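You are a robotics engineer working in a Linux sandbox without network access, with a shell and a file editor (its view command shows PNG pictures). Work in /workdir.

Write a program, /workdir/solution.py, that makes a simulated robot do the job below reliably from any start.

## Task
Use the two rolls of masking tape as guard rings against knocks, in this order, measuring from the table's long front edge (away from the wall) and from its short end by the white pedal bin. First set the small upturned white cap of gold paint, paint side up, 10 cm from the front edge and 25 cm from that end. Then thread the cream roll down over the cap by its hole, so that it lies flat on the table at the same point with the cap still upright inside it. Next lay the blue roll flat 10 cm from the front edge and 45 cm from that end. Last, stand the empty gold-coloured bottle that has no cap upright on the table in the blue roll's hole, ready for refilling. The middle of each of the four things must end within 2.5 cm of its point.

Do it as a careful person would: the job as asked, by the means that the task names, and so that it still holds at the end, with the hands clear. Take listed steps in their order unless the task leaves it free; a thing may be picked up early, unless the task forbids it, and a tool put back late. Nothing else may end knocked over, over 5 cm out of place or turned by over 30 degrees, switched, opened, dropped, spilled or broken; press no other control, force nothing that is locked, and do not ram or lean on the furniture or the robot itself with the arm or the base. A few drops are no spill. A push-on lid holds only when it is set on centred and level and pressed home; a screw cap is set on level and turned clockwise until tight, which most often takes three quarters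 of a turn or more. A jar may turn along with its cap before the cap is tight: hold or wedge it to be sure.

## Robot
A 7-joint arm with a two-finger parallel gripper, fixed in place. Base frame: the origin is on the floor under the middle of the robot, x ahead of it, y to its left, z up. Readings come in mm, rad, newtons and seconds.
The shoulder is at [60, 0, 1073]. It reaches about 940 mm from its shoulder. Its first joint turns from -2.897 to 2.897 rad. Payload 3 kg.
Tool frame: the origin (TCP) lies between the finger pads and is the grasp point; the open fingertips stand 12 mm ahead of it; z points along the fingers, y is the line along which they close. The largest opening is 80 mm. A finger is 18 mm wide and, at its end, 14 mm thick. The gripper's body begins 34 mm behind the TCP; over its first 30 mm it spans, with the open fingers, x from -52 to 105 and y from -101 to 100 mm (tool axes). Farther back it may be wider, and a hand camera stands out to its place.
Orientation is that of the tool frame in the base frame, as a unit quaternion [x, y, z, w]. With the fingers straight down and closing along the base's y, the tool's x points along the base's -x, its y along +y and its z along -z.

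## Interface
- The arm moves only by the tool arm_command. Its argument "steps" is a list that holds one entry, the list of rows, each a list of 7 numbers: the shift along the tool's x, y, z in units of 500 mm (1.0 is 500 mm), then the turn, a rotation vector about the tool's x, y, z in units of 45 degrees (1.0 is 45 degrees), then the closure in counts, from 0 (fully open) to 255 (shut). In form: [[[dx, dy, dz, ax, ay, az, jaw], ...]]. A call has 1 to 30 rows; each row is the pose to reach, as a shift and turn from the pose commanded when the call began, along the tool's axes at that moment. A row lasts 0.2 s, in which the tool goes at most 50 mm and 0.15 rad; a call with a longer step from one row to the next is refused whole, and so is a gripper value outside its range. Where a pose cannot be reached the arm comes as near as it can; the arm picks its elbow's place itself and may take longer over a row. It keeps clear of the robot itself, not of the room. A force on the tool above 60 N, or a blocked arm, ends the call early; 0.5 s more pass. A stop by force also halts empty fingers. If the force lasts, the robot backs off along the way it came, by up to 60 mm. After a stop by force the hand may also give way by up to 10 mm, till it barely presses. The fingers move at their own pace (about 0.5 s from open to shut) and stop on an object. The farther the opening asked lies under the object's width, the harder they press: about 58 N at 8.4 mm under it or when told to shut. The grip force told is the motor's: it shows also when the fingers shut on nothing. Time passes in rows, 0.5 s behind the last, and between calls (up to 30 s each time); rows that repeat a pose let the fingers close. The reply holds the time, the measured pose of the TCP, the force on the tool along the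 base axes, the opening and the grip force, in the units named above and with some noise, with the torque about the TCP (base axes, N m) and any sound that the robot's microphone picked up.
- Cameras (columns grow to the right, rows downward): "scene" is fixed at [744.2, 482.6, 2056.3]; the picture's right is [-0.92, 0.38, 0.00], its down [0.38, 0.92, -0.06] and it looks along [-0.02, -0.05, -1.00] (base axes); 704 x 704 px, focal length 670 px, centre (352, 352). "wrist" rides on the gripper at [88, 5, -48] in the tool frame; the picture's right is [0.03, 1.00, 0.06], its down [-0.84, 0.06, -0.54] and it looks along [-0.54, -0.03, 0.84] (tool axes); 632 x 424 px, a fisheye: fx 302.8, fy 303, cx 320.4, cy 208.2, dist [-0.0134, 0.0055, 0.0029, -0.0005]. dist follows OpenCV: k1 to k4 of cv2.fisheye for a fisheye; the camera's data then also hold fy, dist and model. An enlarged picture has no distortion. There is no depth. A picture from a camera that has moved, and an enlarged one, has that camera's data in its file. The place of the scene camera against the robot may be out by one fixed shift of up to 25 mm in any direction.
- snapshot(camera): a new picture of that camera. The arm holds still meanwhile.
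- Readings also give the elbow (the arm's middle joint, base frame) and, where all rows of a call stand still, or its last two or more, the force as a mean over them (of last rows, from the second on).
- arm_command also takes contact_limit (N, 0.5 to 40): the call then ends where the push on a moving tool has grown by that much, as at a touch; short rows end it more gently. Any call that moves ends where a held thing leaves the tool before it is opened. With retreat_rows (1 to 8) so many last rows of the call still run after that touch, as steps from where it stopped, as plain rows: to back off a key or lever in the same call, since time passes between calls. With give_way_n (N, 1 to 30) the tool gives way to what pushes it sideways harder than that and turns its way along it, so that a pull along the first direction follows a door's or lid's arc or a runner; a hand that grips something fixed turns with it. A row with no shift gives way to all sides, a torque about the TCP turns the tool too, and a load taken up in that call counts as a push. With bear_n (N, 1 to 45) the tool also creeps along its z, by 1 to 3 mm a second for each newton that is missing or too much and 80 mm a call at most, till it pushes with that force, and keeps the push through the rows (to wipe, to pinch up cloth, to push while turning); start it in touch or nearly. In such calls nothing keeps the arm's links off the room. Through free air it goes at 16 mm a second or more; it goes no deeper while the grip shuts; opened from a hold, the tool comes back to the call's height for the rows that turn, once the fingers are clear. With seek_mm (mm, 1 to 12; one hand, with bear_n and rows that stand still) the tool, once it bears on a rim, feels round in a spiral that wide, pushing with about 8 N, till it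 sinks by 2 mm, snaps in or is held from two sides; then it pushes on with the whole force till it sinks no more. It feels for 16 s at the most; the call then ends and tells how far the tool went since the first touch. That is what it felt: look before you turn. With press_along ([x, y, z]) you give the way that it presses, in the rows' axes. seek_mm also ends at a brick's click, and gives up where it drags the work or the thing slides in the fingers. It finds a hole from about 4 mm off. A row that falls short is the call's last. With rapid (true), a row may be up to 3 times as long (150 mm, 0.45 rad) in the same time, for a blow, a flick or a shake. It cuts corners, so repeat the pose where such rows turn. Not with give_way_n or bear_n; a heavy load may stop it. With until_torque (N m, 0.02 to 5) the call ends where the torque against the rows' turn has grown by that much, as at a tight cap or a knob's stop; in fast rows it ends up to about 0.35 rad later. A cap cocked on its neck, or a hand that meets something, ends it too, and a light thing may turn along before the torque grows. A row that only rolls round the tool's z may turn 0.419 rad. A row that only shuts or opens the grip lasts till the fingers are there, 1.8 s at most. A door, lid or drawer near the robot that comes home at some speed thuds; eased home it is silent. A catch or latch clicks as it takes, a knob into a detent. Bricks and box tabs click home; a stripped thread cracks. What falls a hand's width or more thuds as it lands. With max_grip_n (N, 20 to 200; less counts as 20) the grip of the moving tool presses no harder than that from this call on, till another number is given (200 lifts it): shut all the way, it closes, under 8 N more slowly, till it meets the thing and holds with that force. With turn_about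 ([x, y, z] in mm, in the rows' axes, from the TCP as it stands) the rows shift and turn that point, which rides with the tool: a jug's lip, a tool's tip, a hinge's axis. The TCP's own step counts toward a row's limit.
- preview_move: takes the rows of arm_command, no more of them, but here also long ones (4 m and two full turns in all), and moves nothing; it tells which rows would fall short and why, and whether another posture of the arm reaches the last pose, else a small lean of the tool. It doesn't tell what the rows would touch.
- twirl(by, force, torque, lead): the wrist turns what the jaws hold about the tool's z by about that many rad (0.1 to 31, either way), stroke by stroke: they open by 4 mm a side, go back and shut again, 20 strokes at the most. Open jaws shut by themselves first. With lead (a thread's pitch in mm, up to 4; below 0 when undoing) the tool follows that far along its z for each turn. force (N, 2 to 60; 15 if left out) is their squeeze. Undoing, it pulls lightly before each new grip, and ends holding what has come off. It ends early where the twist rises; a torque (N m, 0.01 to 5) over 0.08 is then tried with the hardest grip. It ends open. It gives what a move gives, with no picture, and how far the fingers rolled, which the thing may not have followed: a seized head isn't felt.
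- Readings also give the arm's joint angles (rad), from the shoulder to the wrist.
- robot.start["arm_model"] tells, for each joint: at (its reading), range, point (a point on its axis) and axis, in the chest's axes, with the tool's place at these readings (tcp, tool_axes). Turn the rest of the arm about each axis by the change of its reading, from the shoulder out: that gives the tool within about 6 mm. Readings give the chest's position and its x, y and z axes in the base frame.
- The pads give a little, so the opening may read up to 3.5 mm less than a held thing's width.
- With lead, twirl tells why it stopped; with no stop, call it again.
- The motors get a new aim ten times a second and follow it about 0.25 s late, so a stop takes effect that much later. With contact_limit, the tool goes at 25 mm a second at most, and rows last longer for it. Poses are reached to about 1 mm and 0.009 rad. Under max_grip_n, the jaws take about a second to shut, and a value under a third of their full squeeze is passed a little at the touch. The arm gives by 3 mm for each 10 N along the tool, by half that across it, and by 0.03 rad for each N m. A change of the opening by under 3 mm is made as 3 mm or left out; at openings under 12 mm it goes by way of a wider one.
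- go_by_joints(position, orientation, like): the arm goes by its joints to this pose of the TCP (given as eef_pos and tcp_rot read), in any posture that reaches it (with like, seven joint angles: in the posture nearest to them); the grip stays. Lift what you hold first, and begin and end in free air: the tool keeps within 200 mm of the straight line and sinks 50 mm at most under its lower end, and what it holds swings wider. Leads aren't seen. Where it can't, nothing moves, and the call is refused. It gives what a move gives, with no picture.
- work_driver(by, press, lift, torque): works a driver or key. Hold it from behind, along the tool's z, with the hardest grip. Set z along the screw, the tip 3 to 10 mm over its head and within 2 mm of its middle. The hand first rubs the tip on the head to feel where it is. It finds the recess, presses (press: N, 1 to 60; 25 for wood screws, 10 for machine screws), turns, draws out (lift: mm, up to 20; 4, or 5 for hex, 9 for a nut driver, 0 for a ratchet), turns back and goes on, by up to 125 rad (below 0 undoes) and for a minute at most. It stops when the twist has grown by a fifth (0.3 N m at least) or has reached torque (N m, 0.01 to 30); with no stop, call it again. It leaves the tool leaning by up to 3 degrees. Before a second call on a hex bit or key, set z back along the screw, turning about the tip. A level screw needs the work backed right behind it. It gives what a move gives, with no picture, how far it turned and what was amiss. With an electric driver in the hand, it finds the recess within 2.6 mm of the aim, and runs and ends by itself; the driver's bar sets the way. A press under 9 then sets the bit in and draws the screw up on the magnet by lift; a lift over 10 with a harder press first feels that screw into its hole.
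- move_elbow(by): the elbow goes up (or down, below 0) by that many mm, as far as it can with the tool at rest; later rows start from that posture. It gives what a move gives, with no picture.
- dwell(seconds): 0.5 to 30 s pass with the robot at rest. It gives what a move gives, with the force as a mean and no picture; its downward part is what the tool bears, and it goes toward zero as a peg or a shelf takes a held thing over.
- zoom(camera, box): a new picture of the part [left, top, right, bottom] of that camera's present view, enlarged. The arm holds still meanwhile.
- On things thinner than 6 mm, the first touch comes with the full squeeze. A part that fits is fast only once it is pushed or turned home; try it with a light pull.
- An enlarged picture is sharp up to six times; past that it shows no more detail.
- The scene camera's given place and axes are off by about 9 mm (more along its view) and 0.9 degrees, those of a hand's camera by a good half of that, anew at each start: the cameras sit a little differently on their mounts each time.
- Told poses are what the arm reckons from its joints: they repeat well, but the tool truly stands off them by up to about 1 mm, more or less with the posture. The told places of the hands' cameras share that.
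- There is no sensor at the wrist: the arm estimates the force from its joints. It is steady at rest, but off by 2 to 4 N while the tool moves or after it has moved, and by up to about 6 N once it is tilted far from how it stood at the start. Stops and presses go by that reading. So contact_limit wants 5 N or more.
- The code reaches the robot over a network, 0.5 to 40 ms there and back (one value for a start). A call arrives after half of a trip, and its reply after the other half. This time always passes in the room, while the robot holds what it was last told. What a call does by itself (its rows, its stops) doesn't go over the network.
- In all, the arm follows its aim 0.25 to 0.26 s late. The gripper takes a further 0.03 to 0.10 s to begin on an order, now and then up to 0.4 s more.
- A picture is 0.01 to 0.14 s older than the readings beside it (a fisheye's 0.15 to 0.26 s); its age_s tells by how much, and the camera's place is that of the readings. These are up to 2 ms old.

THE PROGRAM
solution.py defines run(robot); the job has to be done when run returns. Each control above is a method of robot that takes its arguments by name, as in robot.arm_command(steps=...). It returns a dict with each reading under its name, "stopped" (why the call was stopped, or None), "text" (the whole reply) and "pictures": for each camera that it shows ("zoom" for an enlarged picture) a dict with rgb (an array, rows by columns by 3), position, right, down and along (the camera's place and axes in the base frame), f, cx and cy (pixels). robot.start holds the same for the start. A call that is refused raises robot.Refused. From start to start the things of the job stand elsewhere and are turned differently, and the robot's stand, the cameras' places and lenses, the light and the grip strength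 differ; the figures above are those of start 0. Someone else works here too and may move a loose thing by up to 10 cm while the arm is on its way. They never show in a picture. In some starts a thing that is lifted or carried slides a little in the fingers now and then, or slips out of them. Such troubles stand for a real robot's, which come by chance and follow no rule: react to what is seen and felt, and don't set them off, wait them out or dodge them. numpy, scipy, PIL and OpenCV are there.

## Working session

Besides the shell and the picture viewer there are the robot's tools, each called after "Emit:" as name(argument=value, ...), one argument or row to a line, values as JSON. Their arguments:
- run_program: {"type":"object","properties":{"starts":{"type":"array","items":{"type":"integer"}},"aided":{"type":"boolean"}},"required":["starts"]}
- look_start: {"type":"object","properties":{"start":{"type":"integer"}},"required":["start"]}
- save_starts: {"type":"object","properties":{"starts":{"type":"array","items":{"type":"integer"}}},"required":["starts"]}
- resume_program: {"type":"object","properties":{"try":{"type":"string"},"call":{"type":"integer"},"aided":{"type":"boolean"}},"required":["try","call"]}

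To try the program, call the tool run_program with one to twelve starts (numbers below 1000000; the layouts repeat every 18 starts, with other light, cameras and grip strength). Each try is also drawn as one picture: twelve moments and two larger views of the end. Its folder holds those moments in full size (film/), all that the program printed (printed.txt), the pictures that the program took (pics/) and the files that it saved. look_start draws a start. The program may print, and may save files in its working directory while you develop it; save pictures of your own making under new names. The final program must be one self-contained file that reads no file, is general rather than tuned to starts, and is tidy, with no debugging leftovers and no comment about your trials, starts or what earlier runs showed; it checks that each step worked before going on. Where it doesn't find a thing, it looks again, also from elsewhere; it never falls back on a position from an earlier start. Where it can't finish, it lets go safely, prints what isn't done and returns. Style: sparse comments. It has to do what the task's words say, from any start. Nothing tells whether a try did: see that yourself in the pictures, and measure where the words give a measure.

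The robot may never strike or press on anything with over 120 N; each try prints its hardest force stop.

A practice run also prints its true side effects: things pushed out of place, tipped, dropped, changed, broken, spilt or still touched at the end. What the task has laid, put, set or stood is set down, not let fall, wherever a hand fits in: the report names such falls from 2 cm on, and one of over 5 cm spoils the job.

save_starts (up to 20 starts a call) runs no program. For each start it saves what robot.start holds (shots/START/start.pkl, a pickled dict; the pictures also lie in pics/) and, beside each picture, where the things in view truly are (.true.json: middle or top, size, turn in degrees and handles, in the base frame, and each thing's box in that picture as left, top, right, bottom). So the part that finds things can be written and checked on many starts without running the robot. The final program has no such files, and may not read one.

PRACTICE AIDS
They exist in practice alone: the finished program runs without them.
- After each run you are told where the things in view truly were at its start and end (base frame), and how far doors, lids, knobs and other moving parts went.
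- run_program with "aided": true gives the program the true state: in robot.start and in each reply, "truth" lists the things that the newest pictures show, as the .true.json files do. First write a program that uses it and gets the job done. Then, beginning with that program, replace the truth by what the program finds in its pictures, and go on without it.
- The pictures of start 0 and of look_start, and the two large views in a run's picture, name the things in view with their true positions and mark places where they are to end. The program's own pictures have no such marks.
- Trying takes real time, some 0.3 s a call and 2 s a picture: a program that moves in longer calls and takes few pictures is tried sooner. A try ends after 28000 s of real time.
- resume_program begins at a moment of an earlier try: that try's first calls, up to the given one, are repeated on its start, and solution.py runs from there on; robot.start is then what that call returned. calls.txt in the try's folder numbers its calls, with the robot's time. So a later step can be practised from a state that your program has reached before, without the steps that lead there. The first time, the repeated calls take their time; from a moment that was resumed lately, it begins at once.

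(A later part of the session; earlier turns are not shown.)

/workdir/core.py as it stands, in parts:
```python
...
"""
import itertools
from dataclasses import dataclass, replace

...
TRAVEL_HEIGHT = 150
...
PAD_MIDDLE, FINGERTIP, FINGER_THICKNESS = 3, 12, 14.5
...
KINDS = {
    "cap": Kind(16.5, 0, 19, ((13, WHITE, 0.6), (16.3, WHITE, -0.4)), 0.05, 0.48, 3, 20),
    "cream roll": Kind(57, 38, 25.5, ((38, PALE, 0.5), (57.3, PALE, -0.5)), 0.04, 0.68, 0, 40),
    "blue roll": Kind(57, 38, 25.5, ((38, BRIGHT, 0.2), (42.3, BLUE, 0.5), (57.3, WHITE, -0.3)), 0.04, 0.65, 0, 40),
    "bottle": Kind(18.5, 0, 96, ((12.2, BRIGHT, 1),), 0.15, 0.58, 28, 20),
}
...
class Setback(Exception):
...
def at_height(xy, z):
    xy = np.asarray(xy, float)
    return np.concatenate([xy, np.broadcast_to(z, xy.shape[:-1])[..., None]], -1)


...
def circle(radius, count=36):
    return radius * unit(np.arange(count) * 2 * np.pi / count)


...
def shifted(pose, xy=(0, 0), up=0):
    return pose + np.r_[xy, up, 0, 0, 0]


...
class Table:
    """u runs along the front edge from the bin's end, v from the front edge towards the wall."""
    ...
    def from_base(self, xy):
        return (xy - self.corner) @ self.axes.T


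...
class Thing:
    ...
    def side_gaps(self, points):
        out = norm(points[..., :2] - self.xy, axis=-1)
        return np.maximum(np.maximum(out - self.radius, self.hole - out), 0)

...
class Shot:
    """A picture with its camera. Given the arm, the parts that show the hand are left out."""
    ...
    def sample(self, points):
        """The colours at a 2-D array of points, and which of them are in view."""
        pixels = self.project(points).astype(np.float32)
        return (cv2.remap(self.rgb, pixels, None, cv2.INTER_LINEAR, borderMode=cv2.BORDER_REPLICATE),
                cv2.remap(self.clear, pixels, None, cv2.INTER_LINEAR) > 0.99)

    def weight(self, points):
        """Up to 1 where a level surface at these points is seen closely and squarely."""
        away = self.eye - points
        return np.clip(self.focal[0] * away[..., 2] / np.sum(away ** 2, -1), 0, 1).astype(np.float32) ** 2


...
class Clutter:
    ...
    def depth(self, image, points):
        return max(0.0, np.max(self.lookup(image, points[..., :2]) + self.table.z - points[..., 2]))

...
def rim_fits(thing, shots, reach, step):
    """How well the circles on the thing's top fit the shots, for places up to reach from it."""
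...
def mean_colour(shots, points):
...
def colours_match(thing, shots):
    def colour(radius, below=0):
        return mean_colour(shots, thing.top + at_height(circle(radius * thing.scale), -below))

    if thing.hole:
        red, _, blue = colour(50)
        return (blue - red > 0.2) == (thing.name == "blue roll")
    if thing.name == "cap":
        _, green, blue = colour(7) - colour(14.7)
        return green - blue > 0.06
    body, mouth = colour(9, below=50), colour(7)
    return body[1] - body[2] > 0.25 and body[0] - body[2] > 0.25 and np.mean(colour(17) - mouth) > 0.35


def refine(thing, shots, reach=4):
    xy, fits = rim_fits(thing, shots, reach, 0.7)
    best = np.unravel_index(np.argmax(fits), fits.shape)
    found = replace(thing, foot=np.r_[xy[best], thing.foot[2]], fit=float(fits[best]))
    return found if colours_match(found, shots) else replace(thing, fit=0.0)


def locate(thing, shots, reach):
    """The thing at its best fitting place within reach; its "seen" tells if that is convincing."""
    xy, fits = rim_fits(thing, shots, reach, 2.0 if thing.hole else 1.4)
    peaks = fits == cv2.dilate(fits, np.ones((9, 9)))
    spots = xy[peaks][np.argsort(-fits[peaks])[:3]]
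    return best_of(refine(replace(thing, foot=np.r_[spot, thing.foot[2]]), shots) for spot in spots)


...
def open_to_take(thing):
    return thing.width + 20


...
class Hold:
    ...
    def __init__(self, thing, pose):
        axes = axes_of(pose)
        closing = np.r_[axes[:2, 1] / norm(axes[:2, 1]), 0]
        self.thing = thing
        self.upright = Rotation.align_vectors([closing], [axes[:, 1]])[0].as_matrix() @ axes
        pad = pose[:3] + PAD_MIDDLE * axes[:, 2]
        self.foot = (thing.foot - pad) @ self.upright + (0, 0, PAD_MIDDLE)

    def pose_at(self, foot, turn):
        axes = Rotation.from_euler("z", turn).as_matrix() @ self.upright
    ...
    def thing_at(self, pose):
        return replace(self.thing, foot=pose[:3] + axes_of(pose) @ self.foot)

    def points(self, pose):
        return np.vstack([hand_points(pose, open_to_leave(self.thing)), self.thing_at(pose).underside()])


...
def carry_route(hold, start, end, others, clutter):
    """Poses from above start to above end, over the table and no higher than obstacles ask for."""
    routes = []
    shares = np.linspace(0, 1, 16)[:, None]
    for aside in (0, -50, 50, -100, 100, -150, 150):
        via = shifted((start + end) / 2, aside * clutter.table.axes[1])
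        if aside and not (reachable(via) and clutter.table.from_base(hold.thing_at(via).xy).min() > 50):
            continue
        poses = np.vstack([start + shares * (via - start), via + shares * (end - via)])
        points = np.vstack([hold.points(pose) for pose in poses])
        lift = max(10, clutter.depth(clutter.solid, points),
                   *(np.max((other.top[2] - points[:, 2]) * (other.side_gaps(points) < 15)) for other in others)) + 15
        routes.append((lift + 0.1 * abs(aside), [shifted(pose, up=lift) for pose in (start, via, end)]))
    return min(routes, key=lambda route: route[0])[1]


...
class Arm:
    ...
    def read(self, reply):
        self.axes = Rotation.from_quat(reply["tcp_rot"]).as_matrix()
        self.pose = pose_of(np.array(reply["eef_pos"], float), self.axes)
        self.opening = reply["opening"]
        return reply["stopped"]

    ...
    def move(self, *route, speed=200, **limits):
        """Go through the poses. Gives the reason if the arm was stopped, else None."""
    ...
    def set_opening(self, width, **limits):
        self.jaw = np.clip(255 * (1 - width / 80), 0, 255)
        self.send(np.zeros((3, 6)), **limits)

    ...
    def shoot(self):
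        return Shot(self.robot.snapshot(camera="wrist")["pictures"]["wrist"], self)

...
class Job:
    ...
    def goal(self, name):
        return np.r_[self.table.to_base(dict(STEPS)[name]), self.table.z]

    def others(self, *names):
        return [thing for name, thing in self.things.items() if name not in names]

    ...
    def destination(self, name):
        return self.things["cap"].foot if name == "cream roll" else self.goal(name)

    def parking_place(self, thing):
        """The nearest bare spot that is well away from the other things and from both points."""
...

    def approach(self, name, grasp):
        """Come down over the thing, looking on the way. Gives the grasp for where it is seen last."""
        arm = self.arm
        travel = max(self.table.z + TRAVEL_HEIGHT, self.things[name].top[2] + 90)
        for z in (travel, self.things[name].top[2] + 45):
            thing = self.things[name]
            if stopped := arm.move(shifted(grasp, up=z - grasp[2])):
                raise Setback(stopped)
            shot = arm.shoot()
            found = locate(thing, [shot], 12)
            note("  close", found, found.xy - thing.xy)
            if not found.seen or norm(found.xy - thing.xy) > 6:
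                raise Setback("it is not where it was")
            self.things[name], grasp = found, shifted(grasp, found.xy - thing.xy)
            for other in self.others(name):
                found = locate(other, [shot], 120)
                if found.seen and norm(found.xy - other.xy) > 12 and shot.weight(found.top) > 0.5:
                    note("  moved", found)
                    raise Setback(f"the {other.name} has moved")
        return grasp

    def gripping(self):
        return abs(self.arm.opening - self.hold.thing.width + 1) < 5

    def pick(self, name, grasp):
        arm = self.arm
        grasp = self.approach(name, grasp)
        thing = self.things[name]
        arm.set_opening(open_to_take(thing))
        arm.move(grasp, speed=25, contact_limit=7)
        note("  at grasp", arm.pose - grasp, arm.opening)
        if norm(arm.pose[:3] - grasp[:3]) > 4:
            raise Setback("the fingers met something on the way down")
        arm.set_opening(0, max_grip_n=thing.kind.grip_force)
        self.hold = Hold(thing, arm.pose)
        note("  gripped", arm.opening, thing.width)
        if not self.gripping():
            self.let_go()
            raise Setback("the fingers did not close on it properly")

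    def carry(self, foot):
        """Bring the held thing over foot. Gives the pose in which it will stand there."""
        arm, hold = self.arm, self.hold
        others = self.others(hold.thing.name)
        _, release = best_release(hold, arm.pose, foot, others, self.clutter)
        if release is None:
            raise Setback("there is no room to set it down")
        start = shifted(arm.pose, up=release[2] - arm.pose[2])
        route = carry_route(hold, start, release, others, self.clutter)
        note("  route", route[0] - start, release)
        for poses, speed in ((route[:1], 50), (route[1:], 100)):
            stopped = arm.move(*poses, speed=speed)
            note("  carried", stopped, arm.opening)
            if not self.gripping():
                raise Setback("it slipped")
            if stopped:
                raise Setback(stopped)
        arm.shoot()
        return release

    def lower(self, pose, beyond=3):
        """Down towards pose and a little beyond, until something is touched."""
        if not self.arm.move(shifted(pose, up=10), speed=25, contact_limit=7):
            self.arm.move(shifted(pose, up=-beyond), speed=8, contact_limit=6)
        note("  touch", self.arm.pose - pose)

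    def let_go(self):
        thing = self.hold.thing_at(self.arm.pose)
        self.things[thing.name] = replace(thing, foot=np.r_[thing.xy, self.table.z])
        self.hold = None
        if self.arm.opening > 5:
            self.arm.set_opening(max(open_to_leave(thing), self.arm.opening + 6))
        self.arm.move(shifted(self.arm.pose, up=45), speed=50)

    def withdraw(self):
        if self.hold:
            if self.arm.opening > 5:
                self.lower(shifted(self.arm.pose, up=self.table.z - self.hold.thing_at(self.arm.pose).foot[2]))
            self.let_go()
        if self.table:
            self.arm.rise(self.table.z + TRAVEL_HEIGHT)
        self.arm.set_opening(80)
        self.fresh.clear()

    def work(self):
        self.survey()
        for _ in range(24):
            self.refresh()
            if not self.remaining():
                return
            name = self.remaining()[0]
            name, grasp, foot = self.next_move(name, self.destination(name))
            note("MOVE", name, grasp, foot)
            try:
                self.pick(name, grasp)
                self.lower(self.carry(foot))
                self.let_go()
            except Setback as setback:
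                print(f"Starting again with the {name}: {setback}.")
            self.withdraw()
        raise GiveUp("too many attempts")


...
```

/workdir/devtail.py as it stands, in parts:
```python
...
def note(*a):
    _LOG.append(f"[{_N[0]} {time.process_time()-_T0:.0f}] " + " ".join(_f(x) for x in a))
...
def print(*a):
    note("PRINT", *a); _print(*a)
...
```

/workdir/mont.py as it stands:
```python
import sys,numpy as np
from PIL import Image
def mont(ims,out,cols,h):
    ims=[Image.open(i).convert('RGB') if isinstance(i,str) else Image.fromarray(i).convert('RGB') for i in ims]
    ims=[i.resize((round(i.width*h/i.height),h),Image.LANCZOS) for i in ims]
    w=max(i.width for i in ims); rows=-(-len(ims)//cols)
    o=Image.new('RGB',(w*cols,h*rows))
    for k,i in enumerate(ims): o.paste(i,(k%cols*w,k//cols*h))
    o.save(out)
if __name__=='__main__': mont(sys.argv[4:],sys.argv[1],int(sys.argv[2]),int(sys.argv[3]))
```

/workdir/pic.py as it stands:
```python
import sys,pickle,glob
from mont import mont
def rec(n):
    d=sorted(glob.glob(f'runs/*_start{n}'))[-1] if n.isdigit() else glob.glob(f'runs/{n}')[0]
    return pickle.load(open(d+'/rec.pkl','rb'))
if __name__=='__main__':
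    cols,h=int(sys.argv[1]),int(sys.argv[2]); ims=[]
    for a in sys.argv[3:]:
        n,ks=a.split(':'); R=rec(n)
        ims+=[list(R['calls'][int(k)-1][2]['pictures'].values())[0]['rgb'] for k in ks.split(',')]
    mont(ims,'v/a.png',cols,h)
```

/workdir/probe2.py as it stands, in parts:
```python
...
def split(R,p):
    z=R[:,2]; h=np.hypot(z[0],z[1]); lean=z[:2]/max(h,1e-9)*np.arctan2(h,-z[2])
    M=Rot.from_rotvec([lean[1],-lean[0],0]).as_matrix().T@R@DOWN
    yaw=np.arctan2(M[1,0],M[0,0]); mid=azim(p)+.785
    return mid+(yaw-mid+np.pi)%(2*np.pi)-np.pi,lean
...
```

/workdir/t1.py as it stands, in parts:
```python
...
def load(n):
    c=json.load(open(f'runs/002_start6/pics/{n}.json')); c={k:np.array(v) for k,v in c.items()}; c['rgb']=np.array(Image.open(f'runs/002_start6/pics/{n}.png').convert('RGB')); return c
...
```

```bash
cd /workdir; for d in runs/005*; do echo == $d; grep -E "touched|cost|gripped|  touch|SOUND" $d/log.txt | cut -d']' -f2- | sed 's/  */ /g' | cut -c1-34| tr '\n' '|'; echo; done; grep -B6 -A8 "PRINT Start" runs/005_start8/log.txt | grep -v view | cut -c1-130;  grep -m1 -B6 "PRINT Start" runs/005_start13/log.txt | cut -c1-130; grep -A14 "MOVE blue" runs/005_start13/log.txt | cut -c1-130
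```

```text
== runs/005_start1
 touch [ 0. -0.29 -0.88 -0. -0. 0.| touched 756.30 -0.88| grasp cost cap 17.40| gripped 31.80 33.53| touch [ 0.05 0.42 0.1 0. -0. -0. | grasp cost cream roll 21.31| gripped 17.70 19.27| touch [ 0.2 -0.58 0.3 -0. -0.01 -| grasp cost blue roll 16.31| gripped 18.70 19.30| touch [ 0.9 -0.21 -0. 0. 0. 0.01]| grasp cost bottle 28.85| gripped 32.50 36.70| touch [-0.01 0.4 -0.1 0. -0. -0. |
== runs/005_start13
 touch [-0.02 0.32 -0.37 -0. 0. 0.| touched 759.20 -0.37| grasp cost cap 6.93| gripped 31.90 33.26| touch [-0.17 -0.09 0.2 -0. 0. 0. | grasp cost cream roll 32.67| gripped 19.00 18.73| touch [-0.04 -0.19 -0.1 -0. -0. 0| grasp cost blue roll 29.54| gripped 18.60 18.58| touch [-0.15 0.17 1.56 -0. 0.01 0| grasp cost bottle 12.38| grasp cost bottle 13.62| grasp cost bottle 13.62| grasp cost bottle 13.62| grasp cost bottle 13.62| grasp cost bottle 13.62| grasp cost bottle 13.62| grasp cost bottle 13.62| grasp cost bottle 13.62| grasp cost bottle 13.62| grasp cost bottle 12.82| grasp cost bottle 13.62| grasp cost bottle 13.62| grasp cost bottle 12.82| grasp cost bottle 12.82| grasp cost bottle 13.62| grasp cost bottle 12.82| grasp cost bottle 13.62| gripped 34.60 36.70| touch [-0. 0.2 -0. 0. 0. 0. ]|
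== runs/005_start4
 touch [ 0.41 -0.47 -0.3 0. 0. -0.| touched 765.50 -0.30| grasp cost cap 49.25| gripped 31.60 33.00| touch [ 0.47 -0.21 0.1 0.01 0. 0.| grasp cost cream roll 27.08| gripped 18.90 19.00| touch [ 0.74 0.45 5.3 -0. 0. 0. ]| grasp cost blue roll 5.03| gripped 16.20 18.85| touch [-0.1 1.2 -0.4 0. 0. 0. ]| grasp cost bottle 11.67| gripped 35.30 36.19| touch [ 0.02 0.1 0.1 0.01 -0. 0. |
== runs/005_start5
 touch [-0.53 -0.14 0.7 0. -0. -0.| touched 758.10 0.70| grasp cost cap 5.49| gripped 31.70 33.46| touch [ 0.4 -0.01 0.1 0. 0. -0. ]| grasp cost cream roll 24.67| gripped 18.60 19.84| touch [0.57 0.54 0.2 0. 0. 0.01]| grasp cost blue roll 31.95| gripped 19.90 19.72| touch [0.7 0.46 0.16 0. 0.01 0. ]| grasp cost bottle 10.28| gripped 35.00 36.70| touch [ 0.19 0.5 0.1 0. 0. -0. ]|
== runs/005_start7
 touch [-0.32 -0.06 0.13 -0. -0. -| touched 751.80 0.13| grasp cost cap 15.48| gripped 31.70 33.00| touch [ 0.04 0.59 -0.1 0. 0. -0.0| grasp cost cream roll 27.76| gripped 18.10 18.43| touch [ 0.16 -0.09 0.2 0. -0.01 0| grasp cost blue roll 14.42| gripped 16.20 18.43| touch [ 0.1 0.13 0.3 -0. -0. -0. | grasp cost bottle 58.84| gripped 34.00 36.70| touch [ 0.4 0.3 0.1 -0.01 0. -0. |
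== runs/005_start8
 touch [-0.49 0.13 -0.34 -0. 0. -0| touched 767.50 -0.34| grasp cost cap 40.16| gripped 31.50 33.26| touch [ 0.07 -0.29 0.3 0. -0. 0. | grasp cost cream roll 27.03| grasp cost cream roll 23.06| gripped 17.90 18.58| touch [ 0.65 0.35 0.1 0. 0. -0. ]| grasp cost blue roll 8.89| gripped 18.40 18.43| touch [ 1.26 -1.16 -0.1 -0. 0.01 | grasp cost bottle 10.80| gripped 34.50 36.41| touch [ 0.6 -0. 0.1 -0. 0. 0. ]|
[54 23] grasp cost cream roll 27.03
[54 23] MOVE cream roll [512.78 169.68 783.     1.74   0.     0.  ] [550.66 -12.45 767.5 ]
[56 23]   close cream roll [558.59 176.81 767.5 ] s=0.978 fit=0.96 [ 0.  -0.6]
[57 23]     TRUE cream roll [506. 123. 780.] tilt 0 tool [44.68 14.57 57.62] 
[58 23]     TRUE cream roll [503. 120. 780.] tilt 0 tool  
[58 23]   close cream roll [557.29 160.61 767.5 ] s=0.978 fit=0.15 [ -1.3 -16.2]
[58 23] PRINT Starting again with the cream roll: it is not where it was.
[59 23]     TRUE cream roll [490. 106. 780.] tilt 0 tool [ 58.81  33.73 137.62] 
[98 25]   view blue roll [451.27 469.43 759.2 ] s=0.978 fit=0.97 0.90
[98 25]   view bottle [348.28 580.6  759.2 ] s=0.992 fit=0.92 1.00
[98 26] grasp cost bottle 12.38
[98 26] MOVE bottle [348.28 580.6  824.43   1.81   0.     0.  ] [453.28 468.6  759.2 ]
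[100 26]   close bottle [348.28 580.6  759.2 ] s=0.992 fit=0.87 [-0.  0.]
[102 26]   close bottle [359.48 591.1  759.2 ] s=0.992 fit=0.26 [11.2 10.5]
[102 26] PRINT Starting again with the bottle: it is not where it was.
[78 24] MOVE blue roll [746.65 487.76 784.55   2.19   0.26   0.18] [453.28 468.6  759.2 ]
[80 24]   close blue roll [787.28 515.2  759.2 ] s=0.978 fit=0.97 [2. 0.]
[82 25]   close blue roll [786.58 514.5  759.2 ] s=0.978 fit=0.96 [-0.7 -0.7]
[84 25]   at grasp [-0.15 -0.46  0.55 -0.    0.    0.  ] 38.00
[85 25]   gripped 18.60 18.58
[85 25]   route [ 0.  0. 25.  0.  0.  0.] [415.55 441.33 785.74   2.19  -0.     0.  ]
[86 25]     TRUE blue roll [787. 516. 796.] tilt 0 tool [ -1.14 -42.6   28.13] 
[86 25]   carried None 18.60
[87 25]     TRUE blue roll [450. 468. 784.] tilt 14 tool [ -1.69 -42.94  26.16] 
[87 25]   carried None 17.90
[89 25]     TRUE blue roll [451. 469. 776.] tilt 5 tool [ -1.89 -44.82  20.34] 
[90 25] STOP stopped in row 10: the force on the tool changed by as much as was asked; the commanded pose now lies on the row's li
[90 25]     TRUE blue roll [452. 469. 772.] tilt 0 tool [ -1.32 -45.66  15.58] 
[90 25]   touch [-0.15  0.17  1.56 -0.    0.01  0.  ]
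[96 25]   view cap [251.71 453.05 759.2 ] s=1.008 fit=0.95 0.77
```

```bash
cd /workdir; for d in runs/005*; do echo == $d; grep -B1 -E "carried" $d/log.txt | grep TRUE | sed 's/  */ /g; s/TRUE//; s/\[[0-9. -]*\] tilt/tilt/' | tr '\n' '|'; echo; done; grep -A22 "MOVE cream" runs/005_start4/log.txt | grep -E "TRUE|touch|STOP" | cut -c1-100; python3 pic.py 3 300 13:100,102,88
```

```text
== runs/005_start1
[44 21]  cap tilt 0 tool [-0.35 -0.62 5.8 ] |[45 21]  cap tilt 1 tool [-0.43 -0.39 6. ] |[64 23]  cream roll tilt 0 tool [-1.07 48.01 3.48] |[65 23]  cream roll tilt 1 tool [-1.64 47.82 3.3 ] |[84 24]  blue roll tilt 0 tool [ 0.46 -47.53 3.51] |[85 24]  blue roll tilt 0 tool [ 0.73 -48.12 3.5 ] |[104 26]  bottle tilt 0 tool [ 2.76 -0.39 21.5 ] |[105 26]  bottle tilt 0 tool [ 3.29 0.37 20.67] |
== runs/005_start13
[42 22]  cap tilt 0 tool [-0.93 -0.38 6. ] |[43 22]  cap tilt 0 tool [-1.17 0.25 6.19] |[64 24]  cream roll tilt 0 tool [ -0.69 -46.29 2.65] |[65 24]  cream roll tilt 1 tool [ -0.41 -46.99 3.12] |[86 25]  blue roll tilt 0 tool [ -1.14 -42.6 28.13] |[87 25]  blue roll tilt 14 tool [ -1.69 -42.94 26.16] |[242 45]  bottle tilt 0 tool [-1.05 -0.15 16.9 ] |[243 45]  bottle tilt 0 tool [-1. -0.35 16.5 ] |
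== runs/005_start4
[42 21]  cap tilt 0 tool [-0.43 -0.13 6.84] |[43 21]  cap tilt 0 tool [-0.49 -0.73 7.56] |[62 22]  cream roll tilt 1 tool [ 0.64 47.54 5.89] |[63 22]  cream roll tilt 1 tool [ 0.24 47.35 6.38] |[82 23]  blue roll tilt 0 tool [ -1.54 -47.19 2.75] |[83 23]  blue roll tilt 0 tool [ -1.4 -47.2 2.45] |[100 25]  bottle tilt 0 tool [ 1.36 -0.47 15.49] |[101 25]  bottle tilt 1 tool [ 1.05 -0.08 15.21] |
== runs/005_start5
[44 22]  cap tilt 0 tool [-2.49 0.15 6.71] |[45 22]  cap tilt 0 tool [-2.14 -0.48 6.9 ] |[66 24]  cream roll tilt 0 tool [-1.3 49.37 1.93] |[67 24]  cream roll tilt 0 tool [-1.63 49.58 1.86] |[88 25]  blue roll tilt 13 tool [ 1.18 -48.37 19.28] |[89 25]  blue roll tilt 5 tool [ 1.63 -48.11 19.45] |[106 27]  bottle tilt 0 tool [-0.22 -0.34 17.7 ] |[107 27]  bottle tilt 0 tool [-0.8 -0. 17.6] |
== runs/005_start7
[42 22]  cap tilt 0 tool [-0.08 -0.84 6.2 ] |[43 22]  cap tilt 0 tool [ 1.35 -0.89 6.39] |[62 23]  cream roll tilt 0 tool [ 0.06 44.38 3.92] |[63 23]  cream roll tilt 0 tool [ 0.11 44.74 4.02] |[82 25]  blue roll tilt 0 tool [ -0.59 -46.78 3.29] |[83 25]  blue roll tilt 0 tool [ -1.33 -46.58 3.55] |[102 26]  bottle tilt 0 tool [11.2 -1.54 17.41] |[103 26]  bottle tilt 0 tool [11.45 -1.21 18.08] |
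== runs/005_start8
[42 22]  cap tilt 0 tool [-1.2 -0.46 8.7 ] |[43 22]  cap tilt 0 tool [-1.02 -0.46 8.56] |[76 25]  cream roll tilt 0 tool [ -0.74 -46.33 4.5 ] |[77 25]  cream roll tilt 0 tool [ -0.55 -45.72 3.82] |[96 26]  blue roll tilt 1 tool [ -0.58 -46.06 7.01] |[97 26]  blue roll tilt 1 tool [ -0.9 -46.56 6.84] |[114 27]  bottle tilt 0 tool [ 1.08 -0.08 16. ] |[115 27]  bottle tilt 0 tool [ 0.71 -0.09 16.7 ] |
[62 22]     TRUE cream roll [156. 556. 814.] tilt 1 tool [ 0.64 47.54  5.89] 
[63 22]     TRUE cream roll [273. 423. 813.] tilt 1 tool [ 0.24 47.35  6.38] 
[65 22]     TRUE cream roll [273. 423. 784.] tilt 2 tool [ 0.33 47.4   6.51] 
[66 22] STOP stopped in row 7: the force on the tool changed by as much as was asked; the commanded 
[66 22]     TRUE cream roll [274. 423. 780.] tilt 1 tool [ 0.32 47.3   6.15] 
[66 22]   touch [ 0.74  0.45  5.3  -0.    0.    0.  ]
```

View /workdir/v/a.png

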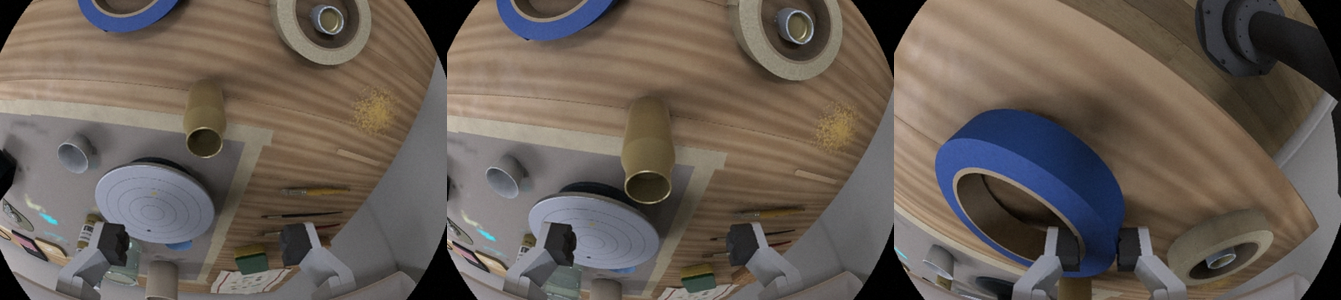

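```bash
cd /workdir; cat > replay.py <<'EOF'
"""Offline access to recorded runs: shots(dir) yields (call number, Shot, truth)."""
import pickle,re,glob,types,builtins,sys
import numpy as np
builtins.note=lambda *a:None
import core
from core import *
np.set_printoptions(precision=2,suppress=True,linewidth=170)
def nums(s): return [float(x) for x in re.findall(r'-?\d+\.?\d*',s)]
def shots(d):
    R=pickle.load(open(d+'/rec.pkl','rb')); L=open(d+'/log.txt').read().splitlines()
    m=nums([l for l in L if ' mount ' in l][-1])[2:]; err=np.r_[m[:3],np.radians(m[3:6])]; z=m[6]
    t=nums([l for l in L if '] table ' in l][-1])[2:]; T=Table(np.array(t[:2]),np.radians(t[2]),z)
    arm=Arm(types.SimpleNamespace(start=R['start'])); arm.mount_error=err; out=[]
    for k,(f,kw,o) in enumerate(R['calls']):
        if 'eef_pos' in o: arm.read(o)
        if f=='snapshot' and 'wrist' in o['pictures']:
            s=Shot(o['pictures']['wrist'],arm); s.pose=arm.pose; s.opening=arm.opening; out.append((k+1,s,o.get('truth')))
    return T,out
def true_things(truth,z):
    o=[]; r=[t for t in truth if t['name']=='masking tape']
    for t in truth:
        n='cap' if 'upturned' in t['name'] else 'bottle' if 'empty' in t['name'] else (('cream roll','blue roll')[r[1] is t] if len(r)==2 else None) if t['name']=='masking tape' else None
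        if n and abs(t['foot_top_z'][0]-z)<3 and t['tilt']<3: o.append(Thing(n,np.r_[t['centre'][:2],z],t['size'][0]/2/KINDS[n].radius))
    return o
EOF
cat > t6.py <<'EOF'
from replay import *
import collections
st=collections.defaultdict(list)
def feats(thing,ss):
    def colour(radius, below=0): return mean_colour(ss, thing.top + at_height(circle(radius * thing.scale), -below))
    if thing.hole: r,g,b=colour(50); return [b-r]
    if thing.name=='cap': r,g,b=colour(7)-colour(14.7); R,G,B=colour(14.7); r2,g2,b2=colour(7); return [g-b,R-B,g2-b2]
    body,mouth=colour(9,50),colour(7); return [body[1]-body[2],body[0]-body[2],body[0]-body[1],np.mean(colour(17)-mouth),mouth[1]-mouth[2]]
for d in sorted(glob.glob('runs/00[45]*')):
    T,S=shots(d)
    for k,s,tr in S[6:40]:
        if s.opening<38: continue
        for t in true_things(tr,T.z):
            w=s.weight(t.top); vis=s.sample((t.top+at_height(circle(t.radius),0))[None])[1].mean()
            if w<.3: continue
            xy,f=rim_fits(t,[s],150,1.4); dd=norm(xy-t.xy,axis=-1); i=np.unravel_index(np.argmax(f*(dd>15)),f.shape)
            ft=replace(t,foot=np.r_[xy[i],T.z]); xy2,f2=rim_fits(ft,[s],4,.7)
            if f2.max()>t.kind.least_fit-.1 and not t.hole: print('false',d[-8:],k,t.name,'%.2f'%f2.max(),T.from_base(xy[i]),np.array(feats(ft,[s])),'w%.2f'%s.weight(ft.top))
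            if vis<.8: continue
            xy,f=rim_fits(t,[s],4,.7); i=np.unravel_index(np.argmax(f),f.shape); t2=replace(t,foot=np.r_[xy[i],T.z])
            st[t.name].append([f.max(),norm(xy[i]-t.xy),*feats(t2,[s])])
for n,v in st.items():
    print(n,len(v)); print(np.percentile(v,[0,3,50,97,100],axis=0).T)
EOF
python3 t6.py
```

```text
false 4_start0 106 bottle 0.54 [562.66 280.4 ] [0.1  0.17 0.07 0.48 0.05] w0.98
false 4_start0 122 bottle 0.51 [340.4    8.02] [0.3  0.43 0.14 0.43 0.03] w1.00
false 5_start1 20 bottle 0.50 [652.31 322.53] [ 0.02  0.06  0.04  1.21 -0.04] w0.44
false 5_start1 24 bottle 0.48 [677.78 301.48] [ 0.02  0.05  0.03  0.94 -0.06] w0.60
false 5_start1 98 bottle 0.51 [618.28 265.54] [ 0.02  0.04  0.02  0.62 -0.02] w1.00
false 5_start1 100 bottle 0.59 [549.61 216.1 ] [ 0.15  0.23  0.08  1.01 -0.04] w0.99
false _start13 18 bottle 0.49 [338.62 241.49] [0.22 0.33 0.11 0.7  0.03] w0.34
false _start13 20 cap 0.41 [343.62 231.45] [0.01 0.49 0.39] w1.00
false _start13 36 bottle 0.72 [383.26 185.89] [ 0.19  0.34  0.16  1.3  -0.09] w0.73
false _start13 52 bottle 0.51 [306.76 246.89] [0.02 0.07 0.05 0.83 0.01] w0.49
false _start13 54 cap 0.44 [367.19 239.97] [0.13 0.49 0.51] w1.00
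false _start13 58 bottle 0.56 [332.36 233.57] [0.13 0.2  0.07 0.95 0.02] w1.00
false _start13 74 bottle 0.50 [313.39 242.14] [ 0.05  0.1   0.05  0.82 -0.02] w0.49
false _start13 76 cap 0.46 [365.8  240.09] [0.15 0.49 0.53] w1.00
false _start13 98 cap 0.44 [367.19 239.97] [0.09 0.51 0.48] w1.00
false _start13 106 cap 0.43 [365.8  240.09] [0.13 0.51 0.51] w1.00
false _start13 114 cap 0.47 [365.91 241.48] [0.16 0.5  0.54] w1.00
false _start13 122 cap 0.43 [365.91 241.48] [0.12 0.51 0.51] w1.00
false 5_start4 26 bottle 0.49 [556.03 256.26] [0.08 0.08 0.   0.53 0.03] w1.00
false 5_start4 76 bottle 0.54 [551.08 215.86] [ 0.28  0.32  0.05  0.89 -0.08] w0.55
false 5_start4 94 bottle 0.57 [544.7  254.06] [0.1  0.11 0.   0.56 0.03] w1.00
false 5_start4 96 bottle 0.64 [541.01 237.43] [0.3  0.35 0.05 0.65 0.05] w1.00
false 5_start5 40 cap 0.39 [487.98 -41.35] [ 0.04 -0.12 -0.01] w1.00
false 5_start5 100 bottle 0.52 [370.43 374.46] [-0.08 -0.18 -0.1   0.69 -0.3 ] w0.32
false 5_start5 102 bottle 0.57 [345.85 124.39] [0.19 0.27 0.08 0.41 0.07] w1.00
false 5_start7 26 bottle 0.52 [575.21 301.56] [0.13 0.16 0.03 0.54 0.07] w0.78
false 5_start7 54 bottle 0.52 [576.71 302.85] [0.12 0.16 0.04 0.56 0.08] w0.76
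false 5_start7 74 bottle 0.54 [578.11 302.74] [0.13 0.16 0.04 0.59 0.07] w0.77
false 5_start7 94 bottle 0.53 [576.61 301.45] [0.13 0.16 0.04 0.57 0.07] w0.79
false 5_start7 96 bottle 0.51 [667.8  263.63] [0.13 0.17 0.03 1.13 0.07] w1.00
false 5_start7 98 bottle 0.54 [655.16 226.68] [0.25 0.3  0.05 1.52 0.01] w1.00
false 5_start8 16 bottle 0.57 [352.94 220.75] [0.35 0.61 0.26 0.65 0.61] w1.00
false 5_start8 18 bottle 0.57 [602.58 268.67] [0.11 0.27 0.16 1.01 0.03] w0.12
false 5_start8 36 bottle 0.52 [452.22 205.98] [0.33 0.56 0.23 1.02 0.05] w1.00
false 5_start8 52 bottle 0.56 [346.87 168.27] [0.37 0.64 0.28 0.64 0.64] w0.80
false 5_start8 110 bottle 0.51 [320.68 126.48] [0.39 0.65 0.27 0.84 0.34] w1.00
cream roll 68
[[-0.02  0.8   0.96  0.98  0.98]
 [ 0.    0.    0.99  2.89  4.48]
 [-0.59 -0.44 -0.22 -0.11 -0.09]]
cap 103
[[ 0.61  0.8   0.93  0.97  0.97]
 [ 0.    0.    0.99  2.89  3.57]
 [ 0.14  0.2   0.3   0.43  0.55]
 [-0.18 -0.14 -0.03  0.19  0.24]
 [ 0.17  0.22  0.31  0.48  0.6 ]]
bottle 83
[[0.71 0.76 0.88 0.94 0.95]
 [0.   0.32 0.99 2.72 3.13]
 [0.34 0.35 0.49 0.64 0.74]
 [0.48 0.48 0.6  0.83 0.91]
 [0.04 0.04 0.14 0.29 0.29]
 [0.31 0.49 1.3  1.68 1.83]
 [0.35 0.38 0.59 0.79 0.87]]
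blue roll 76
[[0.77 0.93 0.96 0.98 0.98]
 [0.   0.   0.99 2.86 3.77]
 [0.44 0.54 0.76 0.94 0.95]]
```

```bash
cd /workdir; python3 - <<'EOF'
s=open('core.py').read()
def rep(a,b):
    global s
    assert s.count(a)==1,(s.count(a),a)
    s=s.replace(a,b)
def between(a,b,new):
    global s
    i=s.index(a); j=s.index(b,i); s=s[:i]+new+s[j:]
between('''    if thing.name == "cap":
        _, green''','def refine','''    _, green, blue = inside = colour(7)
    if thing.name == "cap":
        rim = colour(14.7)
        return green - blue > rim[1] - rim[2] + 0.07 and rim[0] - rim[2] < 0.45
    body = colour(9, below=50)
    return green - blue > 0.15 and body[1] - body[2] > 0.2 and np.mean(colour(17) - inside) > 0


''')
rep("0.05, 0.48, 3, 20","0.05, 0.52, 3, 20")
rep("0.15, 0.58, 28, 20","0.15, 0.62, 28, 20")
rep('''        self.foot = (thing.foot - pad) @ self.upright + (0, 0, PAD_MIDDLE)
''','''        self.foot = (thing.foot - pad) @ self.upright + (0, 0, PAD_MIDDLE)
        self.possible_sag = 2 * thing.radius * abs(axes[2, 1])
''')
rep('''        lift = max(10, clutter.depth(clutter.solid, points),
                   *(np.max((other.top[2] - points[:, 2]) * (other.side_gaps(points) < 15)) for other in others)) + 15
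''','''        needs = [np.max((other.top[2] - points[:, 2]) * (other.side_gaps(points) < 15)) for other in others]
        lift = max(25, max(clutter.depth(clutter.solid, points), *needs) + max(14, hold.possible_sag))
''')
between("    def approach(","    def gripping",'''    def check_place(self, name, shot):
        """Raises unless the shot shows the thing where it was; gives the small correction."""
        thing = self.things[name]
        found = refine(thing, [shot], 8)
        note("  close", found, found.xy - thing.xy)
        if not found.seen or norm(found.xy - thing.xy) > 5:
            raise Setback(f"the {name} is not where it was")
        self.things[name] = found
        return found.xy - thing.xy

    def check_surroundings(self, name, shot):
        for other in self.others(name):
            found = locate(other, [shot], 120)
            if found.fit > 0.75 and norm(found.xy - other.xy) > 12 and shot.weight(found.top) > 0.5:
                note("  moved", found)
                raise Setback(f"the {other.name} has moved")

    def go(self, *route, **how):
        stopped = self.arm.move(*route, **how)
        if self.hold:
            note("  carried", stopped, self.arm.opening)
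        if self.hold and not self.gripping():
            raise Setback("it slipped")
        if stopped:
            raise Setback(stopped)

''')
between("    def pick(","        arm.move(grasp, speed=25",'''    def pick(self, name, grasp):
        arm, thing = self.arm, self.things[name]
        self.go(shifted(grasp, up=max(self.table.z + TRAVEL_HEIGHT, thing.top[2] + 80) - grasp[2]))
        shot = arm.shoot()
        grasp = shifted(grasp, self.check_place(name, shot))
        self.check_surroundings(name, shot)
        self.go(shifted(grasp, up=max(thing.top[2] + 28 - grasp[2], thing.height + 10 if thing.hole else 0)), speed=120)
        arm.set_opening(open_to_take(thing))
        shot = arm.shoot()
        grasp = shifted(grasp, self.check_place(name, shot))
        self.check_surroundings(name, shot)
        thing = self.things[name]
''')
between("        for poses, speed in ((route[:1]","    def lower",'''        self.go(route[0], speed=60)
        self.go(*route[1:], speed=100)
        shot = arm.shoot()
        self.check_surroundings(hold.thing.name, shot)
        if hold.thing.name == "bottle" and norm(self.things["blue roll"].foot - foot) < 30:
            self.check_place("blue roll", shot)
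        return release

    def place(self, foot):
        release = self.carry(foot)
        self.lower(release)
        if not self.gripping():
            raise Setback("it slipped")
        if self.arm.pose[2] - release[2] > 14 + self.hold.possible_sag:
            raise Setback("it met something on the way down")
        self.let_go()

''')
between("    def withdraw(","        if self.table:\n",'''    def put_aside(self):
        """Free the hand of a thing that could not be placed."""
        if self.gripping():
            with contextlib.suppress(Setback):
                self.lower(self.carry(self.parking_place(self.hold.thing_at(self.arm.pose))))
        if self.arm.opening > 5:
            self.lower(shifted(self.arm.pose, up=self.table.z - self.hold.thing_at(self.arm.pose).foot[2]))
        self.let_go()

    def withdraw(self):
        if self.hold:
            self.put_aside()
''')
rep('''                self.lower(self.carry(foot))
                self.let_go()
''','''                self.place(foot)
''')
rep("import itertools\n","import contextlib\nimport itertools\n")
rep('''        if not self.arm.move(shifted(pose, up=10), speed=25, contact_limit=7):
''','''        near = shifted(pose, up=10)
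        if self.arm.pose[2] < near[2] or not self.arm.move(near, speed=25, contact_limit=7):
''')
rep('''        return self.things["cap"].foot if name == "cream roll" else self.goal(name)''','''        partner = {"cream roll": "cap", "bottle": "blue roll"}.get(name)
        return self.things[partner].foot if partner else self.goal(name)''')
open('core.py','w').write(s)
EOF
cat > ed.py <<'EOF'
class Ed:
    def __init__(e,f='core.py'): e.f=f; e.s=open(f).read()
    def rep(e,a,b):
        assert e.s.count(a)==1,(e.s.count(a),a); e.s=e.s.replace(a,b)
    def between(e,a,b,new):
        i=e.s.index(a); j=e.s.index(b,i); e.s=e.s[:i]+new+e.s[j:]
    def save(e): open(e.f,'w').write(e.s)
EOF
cat > summ.py <<'EOF'
"""One line per run from its log, with anything unusual."""
import sys,glob,re
def nums(s): return [float(x) for x in re.findall(r'-?\d+\.?\d*',s)]
for d in sorted(glob.glob(f'runs/{sys.argv[1]}*')):
    L=open(d+'/log.txt').read().splitlines(); g=lambda k:[l for l in L if k in l]
    fit=lambda k:' '.join(l.split('fit=')[1][1:4] for l in g(k))
    cl=[float(l.split('fit=')[1][:4]) for l in g(' close ')]
    tilts=[int(L[i-1].split('tilt')[1].split()[0]) for i,l in enumerate(L) if 'carried' in l and 'TRUE' in L[i-1]]
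    print(d[5:],'edge',[nums(l)[2:4] for l in g(' edges ')],'dz',[nums(l)[-1] for l in g('] touched')],'found',fit('] found'),'close>=',min(cl or [0]),
      'moves',''.join(l.split('MOVE ')[1][:2]+' ' for l in g('MOVE')),'touch',[round(nums(l)[4]) for l in g('  touch ')[1:]],'tilt',max(tilts or [0]))
    for l in L:
        if ('PRINT' in l and 'Done' not in l) or 'SOUND' in l or 'look stopped' in l or 'Error' in l or ('STOP' in l and 'as was asked' not in l): print('     ',l[:130])
EOF
cat core.py devtail.py > solution.py; python3 -c "import solution"
```

```text
(no output)
```

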